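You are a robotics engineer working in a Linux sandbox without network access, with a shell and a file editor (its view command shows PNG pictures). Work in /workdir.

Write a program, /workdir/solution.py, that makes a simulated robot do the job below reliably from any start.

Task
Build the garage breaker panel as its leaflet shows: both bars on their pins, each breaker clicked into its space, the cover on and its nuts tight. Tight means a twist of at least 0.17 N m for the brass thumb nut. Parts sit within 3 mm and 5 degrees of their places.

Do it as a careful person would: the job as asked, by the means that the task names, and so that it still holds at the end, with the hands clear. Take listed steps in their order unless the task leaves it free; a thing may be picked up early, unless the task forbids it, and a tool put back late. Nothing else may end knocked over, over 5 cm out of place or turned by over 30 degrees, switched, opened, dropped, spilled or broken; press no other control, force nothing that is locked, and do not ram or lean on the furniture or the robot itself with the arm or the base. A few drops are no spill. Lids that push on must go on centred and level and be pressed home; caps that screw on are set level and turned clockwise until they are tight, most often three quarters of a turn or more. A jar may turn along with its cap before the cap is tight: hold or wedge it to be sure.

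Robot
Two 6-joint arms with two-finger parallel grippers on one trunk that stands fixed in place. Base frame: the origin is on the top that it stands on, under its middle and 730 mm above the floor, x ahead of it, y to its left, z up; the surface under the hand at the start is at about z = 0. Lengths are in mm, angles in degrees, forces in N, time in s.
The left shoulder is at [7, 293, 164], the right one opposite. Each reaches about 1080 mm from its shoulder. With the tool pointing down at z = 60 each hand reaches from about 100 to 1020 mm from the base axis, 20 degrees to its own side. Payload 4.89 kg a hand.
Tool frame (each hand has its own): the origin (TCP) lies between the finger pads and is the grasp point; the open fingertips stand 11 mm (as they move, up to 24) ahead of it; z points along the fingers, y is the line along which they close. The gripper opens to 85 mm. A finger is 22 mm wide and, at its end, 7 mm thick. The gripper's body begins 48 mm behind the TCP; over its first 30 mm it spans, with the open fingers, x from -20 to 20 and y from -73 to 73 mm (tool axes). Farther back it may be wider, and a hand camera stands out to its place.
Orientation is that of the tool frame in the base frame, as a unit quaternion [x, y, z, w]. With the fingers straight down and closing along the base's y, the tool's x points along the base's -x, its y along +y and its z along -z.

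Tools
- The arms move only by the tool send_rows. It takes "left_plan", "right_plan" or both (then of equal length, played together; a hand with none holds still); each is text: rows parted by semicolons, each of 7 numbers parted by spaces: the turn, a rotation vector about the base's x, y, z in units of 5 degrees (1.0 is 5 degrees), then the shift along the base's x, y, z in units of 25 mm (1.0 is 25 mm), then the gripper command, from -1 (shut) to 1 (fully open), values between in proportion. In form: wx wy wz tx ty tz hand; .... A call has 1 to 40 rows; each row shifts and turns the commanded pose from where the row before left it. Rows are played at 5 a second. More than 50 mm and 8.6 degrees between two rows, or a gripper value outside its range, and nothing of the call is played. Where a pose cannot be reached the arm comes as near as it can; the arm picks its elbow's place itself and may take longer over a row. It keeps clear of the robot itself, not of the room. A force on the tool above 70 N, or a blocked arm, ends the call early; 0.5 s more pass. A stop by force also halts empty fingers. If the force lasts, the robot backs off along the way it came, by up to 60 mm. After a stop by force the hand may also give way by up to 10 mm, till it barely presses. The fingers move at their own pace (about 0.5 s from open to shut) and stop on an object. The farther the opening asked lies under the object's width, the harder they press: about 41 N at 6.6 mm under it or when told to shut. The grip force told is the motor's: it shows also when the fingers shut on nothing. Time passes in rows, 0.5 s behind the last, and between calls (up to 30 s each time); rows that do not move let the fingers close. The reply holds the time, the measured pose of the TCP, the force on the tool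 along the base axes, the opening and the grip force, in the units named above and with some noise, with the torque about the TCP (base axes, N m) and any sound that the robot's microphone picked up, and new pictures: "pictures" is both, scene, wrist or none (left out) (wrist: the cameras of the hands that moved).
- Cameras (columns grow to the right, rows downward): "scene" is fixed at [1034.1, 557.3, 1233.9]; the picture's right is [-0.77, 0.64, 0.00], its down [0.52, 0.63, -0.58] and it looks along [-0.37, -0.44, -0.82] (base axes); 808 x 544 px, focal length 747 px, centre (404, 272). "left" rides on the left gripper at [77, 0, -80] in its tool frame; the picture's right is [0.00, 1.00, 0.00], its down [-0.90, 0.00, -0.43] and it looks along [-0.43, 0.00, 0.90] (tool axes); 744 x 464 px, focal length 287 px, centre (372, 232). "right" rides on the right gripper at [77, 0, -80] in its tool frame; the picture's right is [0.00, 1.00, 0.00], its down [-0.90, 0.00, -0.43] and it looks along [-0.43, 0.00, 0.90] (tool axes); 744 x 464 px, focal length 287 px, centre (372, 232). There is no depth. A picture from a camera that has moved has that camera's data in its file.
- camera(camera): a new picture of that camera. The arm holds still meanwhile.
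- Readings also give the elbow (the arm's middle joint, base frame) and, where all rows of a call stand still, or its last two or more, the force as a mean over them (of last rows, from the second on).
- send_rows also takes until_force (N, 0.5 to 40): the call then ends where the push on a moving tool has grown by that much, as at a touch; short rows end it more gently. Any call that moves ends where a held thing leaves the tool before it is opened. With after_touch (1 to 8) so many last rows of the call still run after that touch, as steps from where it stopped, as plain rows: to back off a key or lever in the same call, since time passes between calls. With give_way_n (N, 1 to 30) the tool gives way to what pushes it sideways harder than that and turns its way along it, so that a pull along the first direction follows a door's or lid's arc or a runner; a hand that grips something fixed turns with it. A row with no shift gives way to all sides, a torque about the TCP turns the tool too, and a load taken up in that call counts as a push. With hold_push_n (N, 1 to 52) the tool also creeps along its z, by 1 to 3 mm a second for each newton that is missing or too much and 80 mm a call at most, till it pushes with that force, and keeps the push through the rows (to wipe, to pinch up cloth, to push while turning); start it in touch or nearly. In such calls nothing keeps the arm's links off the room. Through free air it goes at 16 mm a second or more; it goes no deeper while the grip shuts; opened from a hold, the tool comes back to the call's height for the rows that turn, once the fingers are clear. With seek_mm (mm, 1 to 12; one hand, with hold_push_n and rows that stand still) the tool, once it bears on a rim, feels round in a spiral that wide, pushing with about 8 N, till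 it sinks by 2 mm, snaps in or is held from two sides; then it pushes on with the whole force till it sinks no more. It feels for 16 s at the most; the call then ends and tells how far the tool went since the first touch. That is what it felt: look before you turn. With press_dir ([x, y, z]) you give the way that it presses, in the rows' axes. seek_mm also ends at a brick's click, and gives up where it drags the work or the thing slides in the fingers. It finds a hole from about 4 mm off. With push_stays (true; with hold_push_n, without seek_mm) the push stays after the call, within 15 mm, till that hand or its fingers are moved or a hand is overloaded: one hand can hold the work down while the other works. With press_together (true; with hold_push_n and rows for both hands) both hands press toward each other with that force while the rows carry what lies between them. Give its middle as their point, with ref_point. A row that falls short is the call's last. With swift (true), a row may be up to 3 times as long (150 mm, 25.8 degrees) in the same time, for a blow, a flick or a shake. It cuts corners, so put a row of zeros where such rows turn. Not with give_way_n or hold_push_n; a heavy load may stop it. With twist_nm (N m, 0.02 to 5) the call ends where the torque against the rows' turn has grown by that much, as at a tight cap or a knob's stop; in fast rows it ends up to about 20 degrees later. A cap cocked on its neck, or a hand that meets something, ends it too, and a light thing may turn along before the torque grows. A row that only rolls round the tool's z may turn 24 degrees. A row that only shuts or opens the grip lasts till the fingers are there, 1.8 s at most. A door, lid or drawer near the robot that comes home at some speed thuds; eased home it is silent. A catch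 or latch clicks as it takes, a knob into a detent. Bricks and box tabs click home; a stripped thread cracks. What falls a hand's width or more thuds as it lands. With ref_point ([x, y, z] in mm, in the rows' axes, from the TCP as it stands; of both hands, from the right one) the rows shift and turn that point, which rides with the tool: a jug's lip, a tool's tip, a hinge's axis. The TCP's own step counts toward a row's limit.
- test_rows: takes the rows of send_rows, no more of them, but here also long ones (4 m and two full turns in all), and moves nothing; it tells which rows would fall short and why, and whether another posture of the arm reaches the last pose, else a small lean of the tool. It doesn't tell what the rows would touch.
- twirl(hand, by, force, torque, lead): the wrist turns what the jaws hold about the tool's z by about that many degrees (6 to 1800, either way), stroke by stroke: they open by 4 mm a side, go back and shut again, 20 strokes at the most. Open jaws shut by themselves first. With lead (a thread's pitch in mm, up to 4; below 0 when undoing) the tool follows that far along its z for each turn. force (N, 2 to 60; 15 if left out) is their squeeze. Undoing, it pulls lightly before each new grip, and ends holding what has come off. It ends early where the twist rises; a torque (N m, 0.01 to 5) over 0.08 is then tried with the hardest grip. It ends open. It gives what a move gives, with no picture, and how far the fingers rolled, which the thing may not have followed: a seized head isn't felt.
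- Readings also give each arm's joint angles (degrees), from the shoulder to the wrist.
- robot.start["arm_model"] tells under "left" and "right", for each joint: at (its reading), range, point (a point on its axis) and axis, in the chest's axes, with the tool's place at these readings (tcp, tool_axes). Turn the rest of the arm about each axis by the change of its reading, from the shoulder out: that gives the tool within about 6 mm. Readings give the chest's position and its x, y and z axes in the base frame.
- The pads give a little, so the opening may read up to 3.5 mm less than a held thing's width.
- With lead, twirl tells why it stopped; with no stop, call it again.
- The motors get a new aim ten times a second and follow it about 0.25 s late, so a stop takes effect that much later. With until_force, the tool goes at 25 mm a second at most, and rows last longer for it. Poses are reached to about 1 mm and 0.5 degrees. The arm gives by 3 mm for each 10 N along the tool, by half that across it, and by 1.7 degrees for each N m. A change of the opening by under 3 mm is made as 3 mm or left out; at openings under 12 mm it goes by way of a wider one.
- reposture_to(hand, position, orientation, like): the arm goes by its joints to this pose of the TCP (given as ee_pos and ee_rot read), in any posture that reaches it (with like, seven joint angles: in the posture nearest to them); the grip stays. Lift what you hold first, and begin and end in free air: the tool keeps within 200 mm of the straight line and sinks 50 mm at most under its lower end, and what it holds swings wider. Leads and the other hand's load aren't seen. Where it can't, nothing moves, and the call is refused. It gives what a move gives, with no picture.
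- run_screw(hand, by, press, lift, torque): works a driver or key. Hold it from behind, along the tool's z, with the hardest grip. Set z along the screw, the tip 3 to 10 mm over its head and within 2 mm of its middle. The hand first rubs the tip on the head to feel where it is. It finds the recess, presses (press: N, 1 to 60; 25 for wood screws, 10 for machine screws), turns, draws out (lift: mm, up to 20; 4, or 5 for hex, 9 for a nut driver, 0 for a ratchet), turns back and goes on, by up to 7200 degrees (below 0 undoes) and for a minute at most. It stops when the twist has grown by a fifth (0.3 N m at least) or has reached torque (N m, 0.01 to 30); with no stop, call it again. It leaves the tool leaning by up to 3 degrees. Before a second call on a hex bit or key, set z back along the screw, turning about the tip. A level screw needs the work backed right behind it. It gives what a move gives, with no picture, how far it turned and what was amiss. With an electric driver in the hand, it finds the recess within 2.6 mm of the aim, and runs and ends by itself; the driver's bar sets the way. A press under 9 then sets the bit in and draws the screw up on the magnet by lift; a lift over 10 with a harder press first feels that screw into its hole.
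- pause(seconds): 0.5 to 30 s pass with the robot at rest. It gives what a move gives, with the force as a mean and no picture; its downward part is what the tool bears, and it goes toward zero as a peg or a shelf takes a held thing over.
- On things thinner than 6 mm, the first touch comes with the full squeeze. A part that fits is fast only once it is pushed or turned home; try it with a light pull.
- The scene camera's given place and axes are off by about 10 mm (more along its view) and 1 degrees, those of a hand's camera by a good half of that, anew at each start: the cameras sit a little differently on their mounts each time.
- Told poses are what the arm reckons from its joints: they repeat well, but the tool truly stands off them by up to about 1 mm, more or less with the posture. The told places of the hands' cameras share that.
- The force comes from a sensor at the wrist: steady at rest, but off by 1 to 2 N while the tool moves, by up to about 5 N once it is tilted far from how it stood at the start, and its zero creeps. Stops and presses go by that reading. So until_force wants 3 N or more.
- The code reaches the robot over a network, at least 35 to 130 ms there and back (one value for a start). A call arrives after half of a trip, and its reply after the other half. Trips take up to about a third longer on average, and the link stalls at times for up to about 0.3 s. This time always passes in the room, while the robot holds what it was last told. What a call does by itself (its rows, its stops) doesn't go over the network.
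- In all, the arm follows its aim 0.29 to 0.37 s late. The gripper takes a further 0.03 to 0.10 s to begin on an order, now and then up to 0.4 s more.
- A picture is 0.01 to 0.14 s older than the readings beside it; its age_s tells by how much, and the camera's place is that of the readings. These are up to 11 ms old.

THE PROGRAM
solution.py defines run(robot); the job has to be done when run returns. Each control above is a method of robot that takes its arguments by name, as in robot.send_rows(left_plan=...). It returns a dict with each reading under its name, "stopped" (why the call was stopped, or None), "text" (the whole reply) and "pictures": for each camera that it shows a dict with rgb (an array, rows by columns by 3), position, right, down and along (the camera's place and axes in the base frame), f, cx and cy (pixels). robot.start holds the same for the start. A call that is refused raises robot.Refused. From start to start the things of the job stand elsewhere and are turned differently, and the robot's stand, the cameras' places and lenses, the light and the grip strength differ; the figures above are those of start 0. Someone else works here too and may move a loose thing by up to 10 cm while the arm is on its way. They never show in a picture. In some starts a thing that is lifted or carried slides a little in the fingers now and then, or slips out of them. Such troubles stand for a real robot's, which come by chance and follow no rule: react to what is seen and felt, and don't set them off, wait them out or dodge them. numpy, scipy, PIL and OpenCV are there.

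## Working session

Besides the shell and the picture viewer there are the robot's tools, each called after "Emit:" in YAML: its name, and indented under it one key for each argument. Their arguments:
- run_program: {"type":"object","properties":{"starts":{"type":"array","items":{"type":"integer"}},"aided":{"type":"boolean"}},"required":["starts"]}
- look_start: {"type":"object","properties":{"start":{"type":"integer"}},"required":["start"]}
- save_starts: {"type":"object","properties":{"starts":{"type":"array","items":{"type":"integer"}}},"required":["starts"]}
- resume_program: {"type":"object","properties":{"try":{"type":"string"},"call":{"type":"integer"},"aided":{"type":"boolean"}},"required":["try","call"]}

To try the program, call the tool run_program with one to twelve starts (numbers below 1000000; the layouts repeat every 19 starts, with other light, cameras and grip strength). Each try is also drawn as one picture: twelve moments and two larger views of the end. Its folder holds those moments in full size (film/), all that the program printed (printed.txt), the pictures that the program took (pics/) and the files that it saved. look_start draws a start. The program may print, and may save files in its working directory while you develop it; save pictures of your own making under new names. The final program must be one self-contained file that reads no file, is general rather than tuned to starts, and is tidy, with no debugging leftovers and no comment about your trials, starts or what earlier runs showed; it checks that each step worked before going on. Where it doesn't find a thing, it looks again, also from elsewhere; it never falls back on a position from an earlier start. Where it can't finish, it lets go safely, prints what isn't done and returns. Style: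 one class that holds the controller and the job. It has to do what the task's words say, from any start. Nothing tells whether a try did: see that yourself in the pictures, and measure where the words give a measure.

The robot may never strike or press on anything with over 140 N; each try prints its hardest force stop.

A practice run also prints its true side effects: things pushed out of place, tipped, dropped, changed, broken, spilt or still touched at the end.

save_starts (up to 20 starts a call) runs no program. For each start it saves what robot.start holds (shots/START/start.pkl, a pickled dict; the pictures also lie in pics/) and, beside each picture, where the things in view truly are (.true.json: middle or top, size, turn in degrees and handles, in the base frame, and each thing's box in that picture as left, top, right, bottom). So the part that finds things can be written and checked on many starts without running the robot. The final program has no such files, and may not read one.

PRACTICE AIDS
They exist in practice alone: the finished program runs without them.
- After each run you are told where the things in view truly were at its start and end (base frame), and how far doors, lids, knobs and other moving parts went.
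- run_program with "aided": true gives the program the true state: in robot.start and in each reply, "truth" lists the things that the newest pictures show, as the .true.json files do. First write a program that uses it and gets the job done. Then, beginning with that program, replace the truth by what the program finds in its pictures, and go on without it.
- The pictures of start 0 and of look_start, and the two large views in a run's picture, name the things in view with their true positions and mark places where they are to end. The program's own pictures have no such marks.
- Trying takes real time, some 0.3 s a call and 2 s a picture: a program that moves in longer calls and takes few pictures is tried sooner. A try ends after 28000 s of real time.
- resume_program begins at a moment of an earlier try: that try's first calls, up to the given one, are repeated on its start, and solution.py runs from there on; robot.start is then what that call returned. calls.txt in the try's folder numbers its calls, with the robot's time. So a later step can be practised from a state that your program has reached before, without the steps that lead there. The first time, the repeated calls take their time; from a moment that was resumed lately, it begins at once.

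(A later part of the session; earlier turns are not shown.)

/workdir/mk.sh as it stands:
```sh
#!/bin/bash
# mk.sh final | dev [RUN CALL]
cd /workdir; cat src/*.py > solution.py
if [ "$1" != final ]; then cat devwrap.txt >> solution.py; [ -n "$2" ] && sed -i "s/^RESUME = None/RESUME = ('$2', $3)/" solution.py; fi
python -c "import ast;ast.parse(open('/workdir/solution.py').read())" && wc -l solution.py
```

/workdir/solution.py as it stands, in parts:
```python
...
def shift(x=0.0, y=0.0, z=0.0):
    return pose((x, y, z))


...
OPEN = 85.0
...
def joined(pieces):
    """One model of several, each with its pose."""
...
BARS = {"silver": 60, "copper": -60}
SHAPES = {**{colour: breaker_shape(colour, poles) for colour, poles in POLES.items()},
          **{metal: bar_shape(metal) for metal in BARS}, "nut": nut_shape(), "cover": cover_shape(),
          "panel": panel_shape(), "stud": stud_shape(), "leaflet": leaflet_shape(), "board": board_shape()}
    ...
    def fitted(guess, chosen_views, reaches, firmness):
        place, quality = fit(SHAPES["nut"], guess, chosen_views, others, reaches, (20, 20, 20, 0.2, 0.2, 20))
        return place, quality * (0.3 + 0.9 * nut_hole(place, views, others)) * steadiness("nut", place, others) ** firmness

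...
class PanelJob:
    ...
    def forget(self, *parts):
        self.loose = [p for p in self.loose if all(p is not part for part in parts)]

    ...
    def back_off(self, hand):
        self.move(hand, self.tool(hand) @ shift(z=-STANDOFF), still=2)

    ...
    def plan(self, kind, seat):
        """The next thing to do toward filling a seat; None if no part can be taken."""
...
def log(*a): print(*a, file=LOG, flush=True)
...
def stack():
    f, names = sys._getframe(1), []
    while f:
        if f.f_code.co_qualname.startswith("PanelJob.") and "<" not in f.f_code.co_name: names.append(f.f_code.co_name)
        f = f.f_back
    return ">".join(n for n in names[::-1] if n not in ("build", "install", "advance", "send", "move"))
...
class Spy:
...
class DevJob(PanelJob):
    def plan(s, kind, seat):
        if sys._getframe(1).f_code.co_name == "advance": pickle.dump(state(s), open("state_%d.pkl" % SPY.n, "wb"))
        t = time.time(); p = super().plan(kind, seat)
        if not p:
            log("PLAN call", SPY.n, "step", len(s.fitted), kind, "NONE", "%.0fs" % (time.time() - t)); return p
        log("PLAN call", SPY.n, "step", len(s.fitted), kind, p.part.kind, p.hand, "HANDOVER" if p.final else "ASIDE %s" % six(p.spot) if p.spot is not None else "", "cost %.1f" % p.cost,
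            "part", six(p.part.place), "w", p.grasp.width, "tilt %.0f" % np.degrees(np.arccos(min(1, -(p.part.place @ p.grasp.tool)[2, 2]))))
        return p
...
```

```bash
cd /workdir && cat > stress.txt <<'E'
# dev only: provokes drops to exercise the recovery
import random, os
RND = random.Random(os.getcwd())
_getattr = Spy.__getattr__
def _ga(s, name):
    call = _getattr(s, name)
    if name != "send_rows": return call
    def send(**k):
        h = "left" if "left_plan" in k else "right"; part = s.job.held[h]
        if part and vars(s).get("drop") is not None:
            rows = k[h + "_plan"].split(";")
            if "set_down>" in stack() + ">" and "travel" not in stack() or "feel_in" in stack() or "click" in stack(): s.drop = None
            elif len(rows) > s.drop:
                g = " %.4f" % min(1, 2 * (part.width + 10) / OPEN - 1)
                k[h + "_plan"] = ";".join(rows[:s.drop] + [r.rsplit(" ", 1)[0] + g for r in rows[s.drop:s.drop + 3]]); s.drop = None
                log("DROP", part.kind)
            else: s.drop -= len(rows)
        return call(**k)
    return send
Spy.__getattr__ = _ga
_pick = DevJob.pick
def pick(s, plan):
    SPY.drop = None
    done = _pick(s, plan)
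    chance = 0 if s.setbacks > 1 else (0.9, 0.3)[s.setbacks] if plan.part.kind in BARS else (0.4, 0.2)[s.setbacks]
    if done and RND.random() < chance: SPY.drop = RND.randint(4, 22)
    return done
DevJob.pick = pick
DevJob.tighten = lambda s, hand, place: None
_confirm = DevJob.confirm
def confirm(s, hand, part, seat):
    if part.kind != "nut": return _confirm(s, hand, part, seat)
    s.back_off(hand); s.forget(part); s.fitted.append((SHAPES["nut"], shift(z=5) @ seat)); s.assembly = joined([(SHAPES["panel"], np.eye(4))] + s.fitted)
DevJob.confirm = confirm
E
./mk.sh dev && cat stress.txt >> solution.py
```

```text
2034 solution.py
```

Emit:
run_program:
  starts: [39,40,42,44,46,48,49,52,55]
  aided: true

```text
start 39: the program ran to its end; ended at 455 s after 226 calls; force stops 0; side effects: none; picture: runs/019_start39/film.png
truly, at the start (base frame, mm): garage breaker panel middle [526.0, -31.0, 47.0], turned 91.0 degrees; neutral bar middle [459.0, -338.0, 26.0], turned 91.0 degrees; ground bar middle [509.0, -337.0, 26.0], turned 91.0 degrees; panel cover middle [578.0, 275.0, 34.0], turned -179.0 degrees; white double breaker middle [769.0, -277.0, 30.0], turned 1.0 degrees; blue breaker middle [587.0, -291.0, 45.0], turned 91.0 degrees; red breaker middle [663.0, -105.0, 21.0], turned 59.0 degrees; blue breaker middle [663.0, -399.0, 21.0], turned 105.0 degrees; yellow breaker middle [543.0, -461.0, 19.0], turned -89.0 degrees; green double breaker middle [586.0, -229.0, 45.0], turned 91.0 degrees; red breaker middle [568.0, -342.0, 21.0], turned 87.0 degrees; blue breaker middle [767.0, 100.0, 19.0], turned 1.0 degrees; red breaker middle [758.0, -465.0, 17.0], turned -89.0 degrees; blue breaker middle [685.0, -272.0, 21.0],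 turned -42.0 degrees; brass thumb nut middle [769.0, 5.0, 7.0], turned 51.0 degrees; brass thumb nut middle [770.0, -141.0, 9.0], turned 99.0 degrees
truly, at the end (base frame, mm): garage breaker panel middle [526.0, -31.0, 47.0], turned 91.0 degrees; neutral bar middle [490.0, -194.0, 19.0], turned -178.0 degrees; ground bar middle [509.0, -337.0, 26.0], turned 91.0 degrees; panel cover middle [578.0, 275.0, 34.0], turned -179.0 degrees; white double breaker middle [769.0, -277.0, 30.0], turned 1.0 degrees; blue breaker middle [587.0, -291.0, 45.0], turned 91.0 degrees; red breaker middle [663.0, -105.0, 21.0], turned 58.0 degrees; blue breaker middle [663.0, -399.0, 21.0], turned 103.0 degrees; yellow breaker middle [543.0, -461.0, 19.0], turned -89.0 degrees; green double breaker middle [586.0, -229.0, 45.0], turned 91.0 degrees; red breaker middle [568.0, -342.0, 21.0], turned 85.0 degrees; blue breaker middle [767.0, 100.0, 19.0], turned 1.0 degrees; red breaker middle [758.0, -465.0, 17.0], turned -89.0 degrees; blue breaker middle [685.0, -272.0, 21.0], turned -40.0 degrees; brass thumb nut middle [769.0, 5.0, 7.0], turned 51.0 degrees; brass thumb nut middle [770.0, -141.0, 9.0], turned 99.0 degrees
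Setback: the silver part slipped out of the right hand.
Setback: no silver part can be taken.
Setback: no silver part can be taken.
Setback: no silver part can be taken.
Setback: no silver part can be taken.
Setback: no silver part can be taken.
Setback: no silver part can be taken.
Setback: no silver part can be taken.
Stopped: the silver part could not be built in. Not done: silver, copper, white, blue, red, blue, yellow, green, red, blue, red, blue, cover, nut, nut, nut, nut
calls 226 clock 455.1 real 553 cpu 101

start 40: the program ran to its end; ended at 2421 s after 1144 calls; force stops 0; side effects: none; picture: runs/019_start40/film.png
truly, at the start (base frame, mm): garage breaker panel middle [538.0, 21.0, 47.0], turned 93.0 degrees; neutral bar middle [482.0, -288.0, 26.0], turned 93.0 degrees; ground bar middle [532.0, -285.0, 26.0], turned 93.0 degrees; panel cover middle [580.0, 329.0, 34.0], turned -177.0 degrees; white double breaker middle [685.0, -24.0, 31.0], turned -113.0 degrees; blue breaker middle [679.0, -395.0, 21.0], turned -88.0 degrees; red breaker middle [714.0, -105.0, 45.0], turned 93.0 degrees; blue breaker middle [650.0, -306.0, 21.0], turned 125.0 degrees; yellow breaker middle [433.0, -323.0, 17.0], turned -177.0 degrees; green double breaker middle [800.0, -176.0, 27.0], turned 1.0 degrees; red breaker middle [607.0, -381.0, 21.0], turned -93.0 degrees; blue breaker middle [503.0, -183.0, 21.0], turned -91.0 degrees; red breaker middle [738.0, -326.0, 21.0], turned 176.0 degrees; blue breaker middle [690.0, -152.0, 21.0], turned -115.0 degrees; brass thumb nut middle [759.0, 93.0, 19.0], turned -101.0 degrees; brass thumb nut middle [756.0, 5.0, 19.0], turned -4.0 degrees
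truly, at the end (base frame, mm): garage breaker panel middle [538.0, 21.0, 47.0], turned 94.0 degrees; panel cover middle [539.0, 20.0, 75.0], turned 94.0 degrees; white double breaker middle [544.0, -76.0, 55.0], turned 93.0 degrees; blue breaker middle [534.0, 89.0, 55.0], turned 94.0 degrees; red breaker middle [541.0, -27.0, 55.0], turned 93.0 degrees; blue breaker middle [542.0, -47.0, 55.0], turned 93.0 degrees; yellow breaker middle [539.0, 11.0, 55.0], turned 94.0 degrees; green double breaker middle [537.0, 40.0, 55.0], turned 93.0 degrees; red breaker middle [533.0, 108.0, 55.0], turned 94.0 degrees; blue breaker middle [540.0, -8.0, 55.0], turned 94.0 degrees; red breaker middle [535.0, 69.0, 55.0], turned 93.0 degrees; blue breaker middle [532.0, 128.0, 55.0], turned 93.0 degrees; brass thumb nut middle [462.0, 150.0, 79.0], turned -64.0 degrees; brass thumb nut middle [479.0, -116.0, 79.0], turned 15.0 degrees; brass thumb nut middle [614.0, -107.0, 79.0], turned 18.0 degrees; brass thumb nut middle [598.0, 158.0, 79.0], turned 178.0 degrees
Setback: the silver part slipped out of the right hand.
Setback: the copper part slipped out of the right hand.
Setback: the blue part slipped out of the right hand.
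Setback: no clear way for the right hand.
no clear way for the right hand
Setback: no clear way for the right hand.
Setback: no clear way for the right hand.
Setback: the blue part slipped out of the right hand.
Setback: the blue part slipped out of the right hand.
Setback: the green part slipped out of the right hand.
Setback: the red part slipped out of the right hand.
Setback: the red part slipped out of the right hand.
Setback: the fingers did not close on the red part.
Setback: the nut part slipped out of the right hand.
Setback: the nut part does not go into its seat.
Setback: the nut part slipped out of the right hand.
Setback: the nut part slipped out of the right hand.
Setback: the nut part slipped out of the right hand.
Setback: the nut part slipped out of the right hand.
The panel is built.
calls 1144 clock 2420.6 real 2463 cpu 344

start 42: the program ran to its end; ended at 450 s after 220 calls; force stops 0; side effects: none; picture: runs/019_start42/film.png
truly, at the start (base frame, mm): garage breaker panel middle [469.0, -43.0, 47.0], turned 89.0 degrees; neutral bar middle [388.0, -346.0, 26.0], turned 89.0 degrees; ground bar middle [438.0, -347.0, 26.0], turned 89.0 degrees; panel cover middle [536.0, 261.0, 34.0], turned 179.0 degrees; white double breaker middle [632.0, -335.0, 31.0], turned -30.0 degrees; blue breaker middle [524.0, -349.0, 21.0], turned 145.0 degrees; red breaker middle [687.0, -53.0, 21.0], turned -50.0 degrees; blue breaker middle [631.0, -430.0, 21.0], turned -147.0 degrees; yellow breaker middle [408.0, -475.0, 18.0], turned -91.0 degrees; green double breaker middle [520.0, -243.0, 45.0], turned 89.0 degrees; red breaker middle [549.0, -460.0, 21.0], turned -110.0 degrees; blue breaker middle [586.0, -173.0, 45.0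], turned 1.0 degrees; red breaker middle [708.0, -353.0, 18.0], turned -3.0 degrees; blue breaker middle [623.0, -218.0, 21.0], turned 134.0 degrees; brass thumb nut middle [655.0, -121.0, 19.0], turned 141.0 degrees; brass thumb nut middle [599.0, 24.0, 19.0], turned -3.0 degrees
truly, at the end (base frame, mm): garage breaker panel middle [469.0, -43.0, 47.0], turned 89.0 degrees; neutral bar middle [431.0, -207.0, 19.0], turned -177.0 degrees; ground bar middle [438.0, -347.0, 26.0], turned 89.0 degrees; panel cover middle [536.0, 261.0, 34.0], turned 179.0 degrees; white double breaker middle [632.0, -335.0, 31.0], turned -29.0 degrees; blue breaker middle [524.0, -349.0, 21.0], turned 144.0 degrees; red breaker middle [687.0, -53.0, 21.0], turned -50.0 degrees; blue breaker middle [631.0, -430.0, 21.0], turned -147.0 degrees; yellow breaker middle [408.0, -475.0, 18.0], turned -91.0 degrees; green double breaker middle [520.0, -243.0, 45.0], turned 89.0 degrees; red breaker middle [549.0, -460.0, 21.0], turned -110.0 degrees; blue breaker middle [586.0, -173.0, 45.0], turned 1.0 degrees; red breaker middle [708.0, -353.0, 18.0], turned -3.0 degrees; blue breaker middle [623.0, -218.0, 21.0], turned 133.0 degrees; brass thumb nut middle [655.0, -121.0, 19.0], turned 141.0 degrees; brass thumb nut middle [599.0, 24.0, 19.0], turned -3.0 degrees
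Setback: the silver part slipped out of the right hand.
Setback: no silver part can be taken.
Setback: no silver part can be taken.
Setback: no silver part can be taken.
Setback: no silver part can be taken.
Setback: no silver part can be taken.
Setback: no silver part can be taken.
Setback: no silver part can be taken.
Stopped: the silver part could not be built in. Not done: silver, copper, white, blue, red, blue, yellow, green, red, blue, red, blue, cover, nut, nut, nut, nut
calls 220 clock 449.8 real 548 cpu 98

start 44: the program ran to its end; ended at 1717 s after 806 calls; force stops 0; side effects: none; picture: runs/019_start44/film.png
truly, at the start (base frame, mm): garage breaker panel middle [436.0, -29.0, 47.0], turned -92.0 degrees; neutral bar middle [520.0, 274.0, 26.0], turned -92.0 degrees; ground bar middle [470.0, 276.0, 26.0], turned -92.0 degrees; panel cover middle [368.0, -332.0, 34.0], turned -2.0 degrees; white double breaker middle [349.0, 403.0, 29.0], turned 88.0 degrees; blue breaker middle [294.0, 347.0, 21.0], turned 73.0 degrees; red breaker middle [304.0, -152.0, 21.0], turned 166.0 degrees; blue breaker middle [217.0, 222.0, 21.0], turned 152.0 degrees; yellow breaker middle [528.0, 394.0, 20.0], turned 88.0 degrees; green double breaker middle [299.0, 201.0, 31.0], turned 12.0 degrees; red breaker middle [390.0, 296.0, 45.0], turned -92.0 degrees; blue breaker middle [386.0, 222.0, 21.0], turned 68.0 degrees; red breaker middle [212.0, 296.0, 21.0], turned -180.0 degrees; blue breaker middle [223.0, 25.0, 21.0], turned 145.0 degrees; brass thumb nut middle [314.0, -24.0, 19.0], turned -96.0 degrees; brass thumb nut middle [169.0, -94.0, 7.0], turned 69.0 degrees
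truly, at the end (base frame, mm): garage breaker panel middle [436.0, -29.0, 47.0], turned -92.0 degrees; panel cover middle [437.0, -28.0, 75.0], turned 89.0 degrees; white double breaker middle [439.0, 68.0, 55.0], turned -91.0 degrees; blue breaker middle [437.0, 0.0, 55.0], turned -92.0 degrees; red breaker middle [435.0, -77.0, 55.0], turned -91.0 degrees; blue breaker middle [435.0, -97.0, 55.0], turned -91.0 degrees; yellow breaker middle [437.0, -19.0, 55.0], turned -91.0 degrees; green double breaker middle [436.0, -48.0, 55.0], turned -92.0 degrees; red breaker middle [438.0, 20.0, 55.0], turned -92.0 degrees; blue breaker middle [434.0, -135.0, 55.0], turned -91.0 degrees; red breaker middle [434.0, -116.0, 55.0], turned -91.0 degrees; blue breaker middle [438.0, 39.0, 55.0], turned -92.0 degrees; brass thumb nut middle [508.0, 103.0, 79.0], turned 139.0 degrees; brass thumb nut middle [365.0, -160.0, 79.0], turned -82.0 degrees; brass thumb nut middle [372.0, 106.0, 79.0], turned 36.0 degrees; brass thumb nut middle [501.0, -163.0, 79.0], turned 20.0 degrees
Setback: the silver part slipped out of the left hand.
Setback: the copper part slipped out of the left hand.
Setback: the red part slipped out of the left hand.
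Setback: the blue part slipped out of the left hand.
Setback: the yellow part slipped out of the left hand.
Setback: the yellow part slipped out of the left hand.
Setback: the green part slipped out of the left hand.
Setback: the blue part slipped out of the left hand.
Setback: the blue part slipped out of the left hand.
Setback: the nut part slipped out of the left hand.
Setback: the nut part slipped out of the right hand.
Setback: the nut part slipped out of the right hand.
Setback: the nut part slipped out of the right hand.
The panel is built.
calls 806 clock 1717.4 real 1748 cpu 177

start 46: the program ran to its end; ended at 722 s after 330 calls; force stops 0; side effects: none; picture: runs/019_start46/film.png
truly, at the start (base frame, mm): garage breaker panel middle [461.0, 35.0, 47.0], turned 89.0 degrees; neutral bar middle [379.0, -268.0, 26.0], turned 89.0 degrees; ground bar middle [428.0, -269.0, 26.0], turned 89.0 degrees; panel cover middle [529.0, 339.0, 34.0], turned 179.0 degrees; white double breaker middle [505.0, -334.0, 31.0], turned -114.0 degrees; blue breaker middle [389.0, -166.0, 21.0], turned -87.0 degrees; red breaker middle [692.0, -376.0, 19.0], turned -2.0 degrees; blue breaker middle [701.0, -261.0, 18.0], turned -1.0 degrees; yellow breaker middle [416.0, -403.0, 17.0], turned -92.0 degrees; green double breaker middle [511.0, -165.0, 45.0], turned 89.0 degrees; red breaker middle [508.0, -289.0, 45.0], turned 88.0 degrees; blue breaker middle [652.0, -51.0, 21.0], turned -126.0 degrees; red breaker middle [651.0, -196.0, 21.0], turned 142.0 degrees; blue breaker middle [701.0, 37.0, 19.0], turned -1.0 degrees; brass thumb nut middle [615.0, -102.0, 19.0], turned 139.0 degrees; brass thumb nut middle [673.0, 99.0, 19.0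], turned 139.0 degrees
truly, at the end (base frame, mm): garage breaker panel middle [461.0, 35.0, 47.0], turned 89.0 degrees; neutral bar middle [431.0, -69.0, 54.0], turned 87.0 degrees; ground bar middle [428.0, -269.0, 26.0], turned 89.0 degrees; panel cover middle [529.0, 339.0, 34.0], turned 179.0 degrees; white double breaker middle [505.0, -334.0, 31.0], turned -113.0 degrees; blue breaker middle [389.0, -166.0, 21.0], turned -85.0 degrees; red breaker middle [692.0, -376.0, 19.0], turned -2.0 degrees; blue breaker middle [701.0, -261.0, 18.0], turned -1.0 degrees; yellow breaker middle [416.0, -403.0, 17.0], turned -92.0 degrees; green double breaker middle [511.0, -165.0, 45.0], turned 89.0 degrees; red breaker middle [508.0, -289.0, 45.0], turned 88.0 degrees; blue breaker middle [652.0, -51.0, 21.0], turned -125.0 degrees; red breaker middle [651.0, -196.0, 21.0], turned 141.0 degrees; blue breaker middle [701.0, 37.0, 19.0], turned -1.0 degrees; brass thumb nut middle [615.0, -102.0, 19.0], turned 139.0 degrees; brass thumb nut middle [673.0, 99.0, 19.0], turned 139.0 degrees
Setback: the silver part slipped out of the right hand.
Setback: no silver part is in sight.
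Setback: no silver part is in sight.
Setback: no silver part is in sight.
Setback: no silver part is in sight.
Setback: no silver part is in sight.
Setback: no silver part is in sight.
Setback: no silver part is in sight.
Stopped: the silver part could not be built in. Not done: silver, copper, white, blue, red, blue, yellow, green, red, blue, red, blue, cover, nut, nut, nut, nut
calls 330 clock 721.6 real 717 cpu 104

start 48: the program ran to its end; ended at 698 s after 347 calls; force stops 0; side effects: none; picture: runs/019_start48/film.png
truly, at the start (base frame, mm): garage breaker panel middle [566.0, 8.0, 47.0], turned -97.0 degrees; neutral bar middle [500.0, -295.0, 26.0], turned 90.0 degrees; ground bar middle [550.0, -295.0, 26.0], turned 90.0 degrees; panel cover middle [635.0, 315.0, 34.0], turned -180.0 degrees; white double breaker middle [800.0, -254.0, 31.0], turned -8.0 degrees; blue breaker middle [647.0, -214.0, 21.0], turned -179.0 degrees; red breaker middle [763.0, -172.0, 21.0], turned -91.0 degrees; blue breaker middle [542.0, -413.0, 21.0], turned -91.0 degrees; yellow breaker middle [629.0, -425.0, 18.0], turned -90.0 degrees; green double breaker middle [662.0, -322.0, 31.0], turned 140.0 degrees; red breaker middle [454.0, -230.0, 19.0], turned 180.0 degrees; blue breaker middle [825.0, 46.0, 17.0], turned 0.0 degrees; red breaker middle [707.0, -244.0, 21.0], turned -174.0 degrees; blue breaker middle [709.0, -65.0, 21.0], turned -24.0 degrees; brass thumb nut middle [736.0, 62.0, 19.0], turned 111.0 degrees; brass thumb nut middle [559.0, -190.0, 19.0], turned -33.0 degrees
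truly, at the end (base frame, mm): garage breaker panel middle [566.0, 8.0, 47.0], turned -97.0 degrees; neutral bar middle [599.0, -145.0, 71.0], turned -167.0 degrees; ground bar middle [550.0, -295.0, 26.0], turned 90.0 degrees; panel cover middle [635.0, 315.0, 34.0], turned -180.0 degrees; white double breaker middle [800.0, -254.0, 31.0], turned -7.0 degrees; blue breaker middle [647.0, -214.0, 21.0], turned -179.0 degrees; red breaker middle [763.0, -172.0, 21.0], turned -89.0 degrees; blue breaker middle [542.0, -413.0, 21.0], turned -91.0 degrees; yellow breaker middle [629.0, -425.0, 18.0], turned -90.0 degrees; green double breaker middle [662.0, -322.0, 31.0], turned 138.0 degrees; red breaker middle [454.0, -230.0, 19.0], turned 180.0 degrees; blue breaker middle [825.0, 46.0, 17.0], turned 0.0 degrees; red breaker middle [707.0, -244.0, 21.0], turned -174.0 degrees; blue breaker middle [709.0, -65.0, 21.0], turned -21.0 degrees; brass thumb nut middle [736.0, 62.0, 19.0], turned 111.0 degrees; brass thumb nut middle [559.0, -190.0, 19.0], turned -33.0 degrees
Setback: the silver part slipped out of the right hand.
Setback: no silver part is in sight.
Setback: no silver part is in sight.
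Setback: no silver part is in sight.
Setback: no silver part is in sight.
Setback: no silver part is in sight.
Setback: no silver part is in sight.
Setback: no silver part is in sight.
Stopped: the silver part could not be built in. Not done: silver, copper, white, blue, red, blue, yellow, green, red, blue, red, blue, cover, nut, nut, nut, nut
calls 347 clock 698.3 real 735 cpu 104

start 49: the program ran to its end; ended at 1858 s after 864 calls; force stops 0; side effects: panel breaker was dropped, not set down; panel breaker was dropped, not set down; panel breaker was dropped, not set down; panel neutral was dropped, not set down; panel breaker was dropped, not set down; picture: runs/019_start49/film.png
truly, at the start (base frame, mm): garage breaker panel middle [468.0, 23.0, 47.0], turned 88.0 degrees; neutral bar middle [383.0, -279.0, 26.0], turned 88.0 degrees; ground bar middle [433.0, -281.0, 26.0], turned 88.0 degrees; panel cover middle [537.0, 326.0, 34.0], turned 178.0 degrees; white double breaker middle [681.0, -190.0, 31.0], turned 16.0 degrees; blue breaker middle [688.0, 27.0, 21.0], turned 31.0 degrees; red breaker middle [715.0, 133.0, 18.0], turned -2.0 degrees; blue breaker middle [703.0, -298.0, 17.0], turned -2.0 degrees; yellow breaker middle [488.0, -384.0, 21.0], turned -130.0 degrees; green double breaker middle [528.0, -202.0, 31.0], turned 13.0 degrees; red breaker middle [652.0, -421.0, 17.0], turned -92.0 degrees; blue breaker middle [654.0, -37.0, 21.0], turned 118.0 degrees; red breaker middle [626.0, -349.0, 21.0], turned -91.0 degrees; blue breaker middle [623.0, -294.0, 45.0], turned 98.0 degrees; brass thumb nut middle [708.0, -110.0, 12.0], turned 92.0 degrees; brass thumb nut middle [582.0, 56.0, 19.0], turned 67.0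 degrees
truly, at the end (base frame, mm): garage breaker panel middle [468.0, 23.0, 47.0], turned 88.0 degrees; panel cover middle [468.0, 22.0, 75.0], turned 88.0 degrees; white double breaker middle [465.0, -74.0, 55.0], turned 88.0 degrees; blue breaker middle [467.0, -6.0, 55.0], turned 88.0 degrees; red breaker middle [471.0, 110.0, 55.0], turned 88.0 degrees; blue breaker middle [470.0, 91.0, 55.0], turned 88.0 degrees; yellow breaker middle [468.0, 13.0, 55.0], turned 88.0 degrees; green double breaker middle [469.0, 42.0, 55.0], turned 88.0 degrees; red breaker middle [470.0, 72.0, 55.0], turned 88.0 degrees; blue breaker middle [472.0, 130.0, 55.0], turned 88.0 degrees; red breaker middle [466.0, -25.0, 55.0], turned 88.0 degrees; blue breaker middle [466.0, -45.0, 55.0], turned 88.0 degrees; brass thumb nut middle [540.0, 154.0, 79.0], turned 45.0 degrees; brass thumb nut middle [405.0, 158.0, 79.0], turned 51.0 degrees; brass thumb nut middle [396.0, -108.0, 79.0], turned -52.0 degrees; brass thumb nut middle [532.0, -112.0, 79.0], turned -100.0 degrees
Setback: the silver part slipped out of the right hand.
Setback: the silver part slipped out of the right hand.
Setback: the copper part slipped out of the right hand.
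Setback: the red part slipped out of the right hand.
Setback: the red part slipped out of the right hand.
Setback: the blue part slipped out of the left hand.
Setback: the yellow part slipped out of the right hand.
Setback: the yellow part slipped out of the right hand.
Setback: the blue part slipped out of the right hand.
Setback: the blue part slipped out of the right hand.
Setback: the red part slipped out of the right hand.
Setback: the nut part slipped out of the right hand.
Setback: the nut part slipped out of the right hand.
The panel is built.
calls 864 clock 1858.2 real 1853 cpu 202

start 52: the program ran to its end; ended at 702 s after 342 calls; force stops 0; side effects: none; picture: runs/019_start52/film.png
truly, at the start (base frame, mm): garage breaker panel middle [467.0, 14.0, 47.0], turned 89.0 degrees; neutral bar middle [389.0, -291.0, 26.0], turned 89.0 degrees; ground bar middle [439.0, -291.0, 26.0], turned 89.0 degrees; panel cover middle [530.0, 318.0, 34.0], turned 179.0 degrees; white double breaker middle [423.0, -180.0, 31.0], turned -124.0 degrees; blue breaker middle [366.0, -390.0, 21.0], turned -129.0 degrees; red breaker middle [575.0, -248.0, 21.0], turned 159.0 degrees; blue breaker middle [487.0, -318.0, 21.0], turned -169.0 degrees; yellow breaker middle [707.0, -249.0, 19.0], turned -1.0 degrees; green double breaker middle [520.0, -186.0, 45.0], turned 89.0 degrees; red breaker middle [466.0, -424.0, 18.0], turned -91.0 degrees; blue breaker middle [598.0, -66.0, 21.0], turned -33.0 degrees; red breaker middle [639.0, -412.0, 21.0], turned -91.0 degrees; blue breaker middle [713.0, -372.0, 17.0], turned -1.0 degrees; brass thumb nut middle [710.0, -120.0, 7.0], turned -51.0 degrees; brass thumb nut middle [612.0, 46.0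, 19.0], turned 143.0 degrees
truly, at the end (base frame, mm): garage breaker panel middle [467.0, 14.0, 47.0], turned 89.0 degrees; neutral bar middle [436.0, -167.0, 58.0], turned -171.0 degrees; ground bar middle [439.0, -291.0, 26.0], turned 89.0 degrees; panel cover middle [530.0, 318.0, 34.0], turned 179.0 degrees; white double breaker middle [423.0, -180.0, 31.0], turned -135.0 degrees; blue breaker middle [366.0, -390.0, 21.0], turned -129.0 degrees; red breaker middle [575.0, -248.0, 21.0], turned 158.0 degrees; blue breaker middle [487.0, -318.0, 21.0], turned -169.0 degrees; yellow breaker middle [707.0, -249.0, 19.0], turned -1.0 degrees; green double breaker middle [520.0, -186.0, 45.0], turned 89.0 degrees; red breaker middle [466.0, -424.0, 18.0], turned -91.0 degrees; blue breaker middle [598.0, -66.0, 21.0], turned -25.0 degrees; red breaker middle [639.0, -412.0, 21.0], turned -91.0 degrees; blue breaker middle [713.0, -372.0, 17.0], turned -1.0 degrees; brass thumb nut middle [710.0, -120.0, 7.0], turned -51.0 degrees; brass thumb nut middle [612.0, 46.0, 19.0], turned 143.0 degrees
Setback: the silver part slipped out of the right hand.
Setback: no silver part is in sight.
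Setback: no silver part is in sight.
Setback: no silver part is in sight.
Setback: no silver part is in sight.
Setback: no silver part is in sight.
Setback: no silver part is in sight.
Setback: no silver part is in sight.
Stopped: the silver part could not be built in. Not done: silver, copper, white, blue, red, blue, yellow, green, red, blue, red, blue, cover, nut, nut, nut, nut
calls 342 clock 702.3 real 715 cpu 104

start 55: the program ran to its end; ended at 1838 s after 859 calls; force stops 0; side effects: none; picture: runs/019_start55/film.png
truly, at the start (base frame, mm): garage breaker panel middle [520.0, 3.0, 47.0], turned 90.0 degrees; neutral bar middle [445.0, -302.0, 26.0], turned 90.0 degrees; ground bar middle [495.0, -302.0, 26.0], turned 90.0 degrees; panel cover middle [581.0, 308.0, 34.0], turned 180.0 degrees; white double breaker middle [720.0, -368.0, 31.0], turned -93.0 degrees; blue breaker middle [575.0, -258.0, 45.0], turned 90.0 degrees; red breaker middle [686.0, -94.0, 21.0], turned 41.0 degrees; blue breaker middle [700.0, -171.0, 21.0], turned 142.0 degrees; yellow breaker middle [606.0, -415.0, 21.0], turned -99.0 degrees; green double breaker middle [758.0, -57.0, 30.0], turned 0.0 degrees; red breaker middle [401.0, -300.0, 19.0], turned 180.0 degrees; blue breaker middle [486.0, -209.0, 21.0], turned -92.0 degrees; red breaker middle [598.0, -326.0, 21.0], turned -57.0 degrees; blue breaker middle [735.0, -286.0, 21.0], turned -35.0 degrees; brass thumb nut middle [644.0, -11.0, 19.0], turned -10.0 degrees; brass thumb nut middle [717.0, 141.0, 19.0], turned 29.0 degrees
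truly, at the end (base frame, mm): garage breaker panel middle [521.0, 3.0, 47.0], turned 90.0 degrees; neutral bar middle [461.0, 4.0, 49.0], turned -90.0 degrees; ground bar middle [581.0, 3.0, 49.0], turned -90.0 degrees; panel cover middle [581.0, 308.0, 34.0], turned 180.0 degrees; white double breaker middle [521.0, -94.0, 55.0], turned 90.0 degrees; blue breaker middle [494.0, -131.0, 53.0], turned 90.0 degrees; red breaker middle [521.0, 91.0, 55.0], turned 90.0 degrees; blue breaker middle [521.0, 71.0, 55.0], turned 90.0 degrees; yellow breaker middle [521.0, -6.0, 55.0], turned 89.0 degrees; green double breaker middle [521.0, 23.0, 55.0], turned 90.0 degrees; red breaker middle [521.0, -45.0, 55.0], turned 89.0 degrees; blue breaker middle [521.0, -65.0, 55.0], turned 90.0 degrees; red breaker middle [521.0, 52.0, 55.0], turned 89.0 degrees; blue breaker middle [521.0, -26.0, 55.0], turned 89.0 degrees; brass thumb nut middle [645.0, -11.0, 19.0], turned -10.0 degrees; brass thumb nut middle [718.0, 141.0, 19.0], turned 29.0 degrees
Setback: the silver part slipped out of the right hand.
Setback: the white part slipped out of the right hand.
Setback: the white part slipped out of the right hand.
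Setback: the blue part slipped out of the right hand.
Setback: the blue part slipped out of the right hand.
Setback: the red part slipped out of the right hand.
Setback: the red part slipped out of the right hand.
Setback: the blue part slipped out of the right hand.
Setback: the blue part slipped out of the right hand.
Setback: the red part slipped out of the right hand.
Setback: no blue part is in sight.
Setback: no blue part is in sight.
Setback: no blue part is in sight.
Setback: no blue part is in sight.
Setback: no blue part is in sight.
Setback: no blue part is in sight.
Setback: no blue part is in sight.
Setback: no blue part is in sight.
Stopped: the blue part could not be built in. Not done: blue, cover, nut, nut, nut, nut
calls 859 clock 1837.8 real 1804 cpu 230
```

```bash
cd /workdir && ls && wc -l src/*.py && cat mk.sh
```

```text
ba0.py
ba1.py
cal0.pkl
data.py
detect_test.txt
dev0.py
devwrap.txt
dv.py
ed.py
fake.py
g0.py
lib0.py
lib1.py
memlog.sh
mk.sh
mont.py
only_bars.txt
par.sh
pics
plan_test.txt
runs
shots
solution.py
src
start0
stress.txt
v
  216 src/10_geom.py
  165 src/20_view.py
  167 src/30_models.py
   74 src/40_fit.py
  320 src/45_find.py
  169 src/50_grasps.py
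  824 src/60_job.py
 1935 total
#!/bin/bash
# mk.sh final | dev [RUN CALL]
cd /workdir; cat src/*.py > solution.py
if [ "$1" != final ]; then cat devwrap.txt >> solution.py; [ -n "$2" ] && sed -i "s/^RESUME = None/RESUME = ('$2', $3)/" solution.py; fi
python -c "import ast;ast.parse(open('/workdir/solution.py').read())" && wc -l solution.py
```

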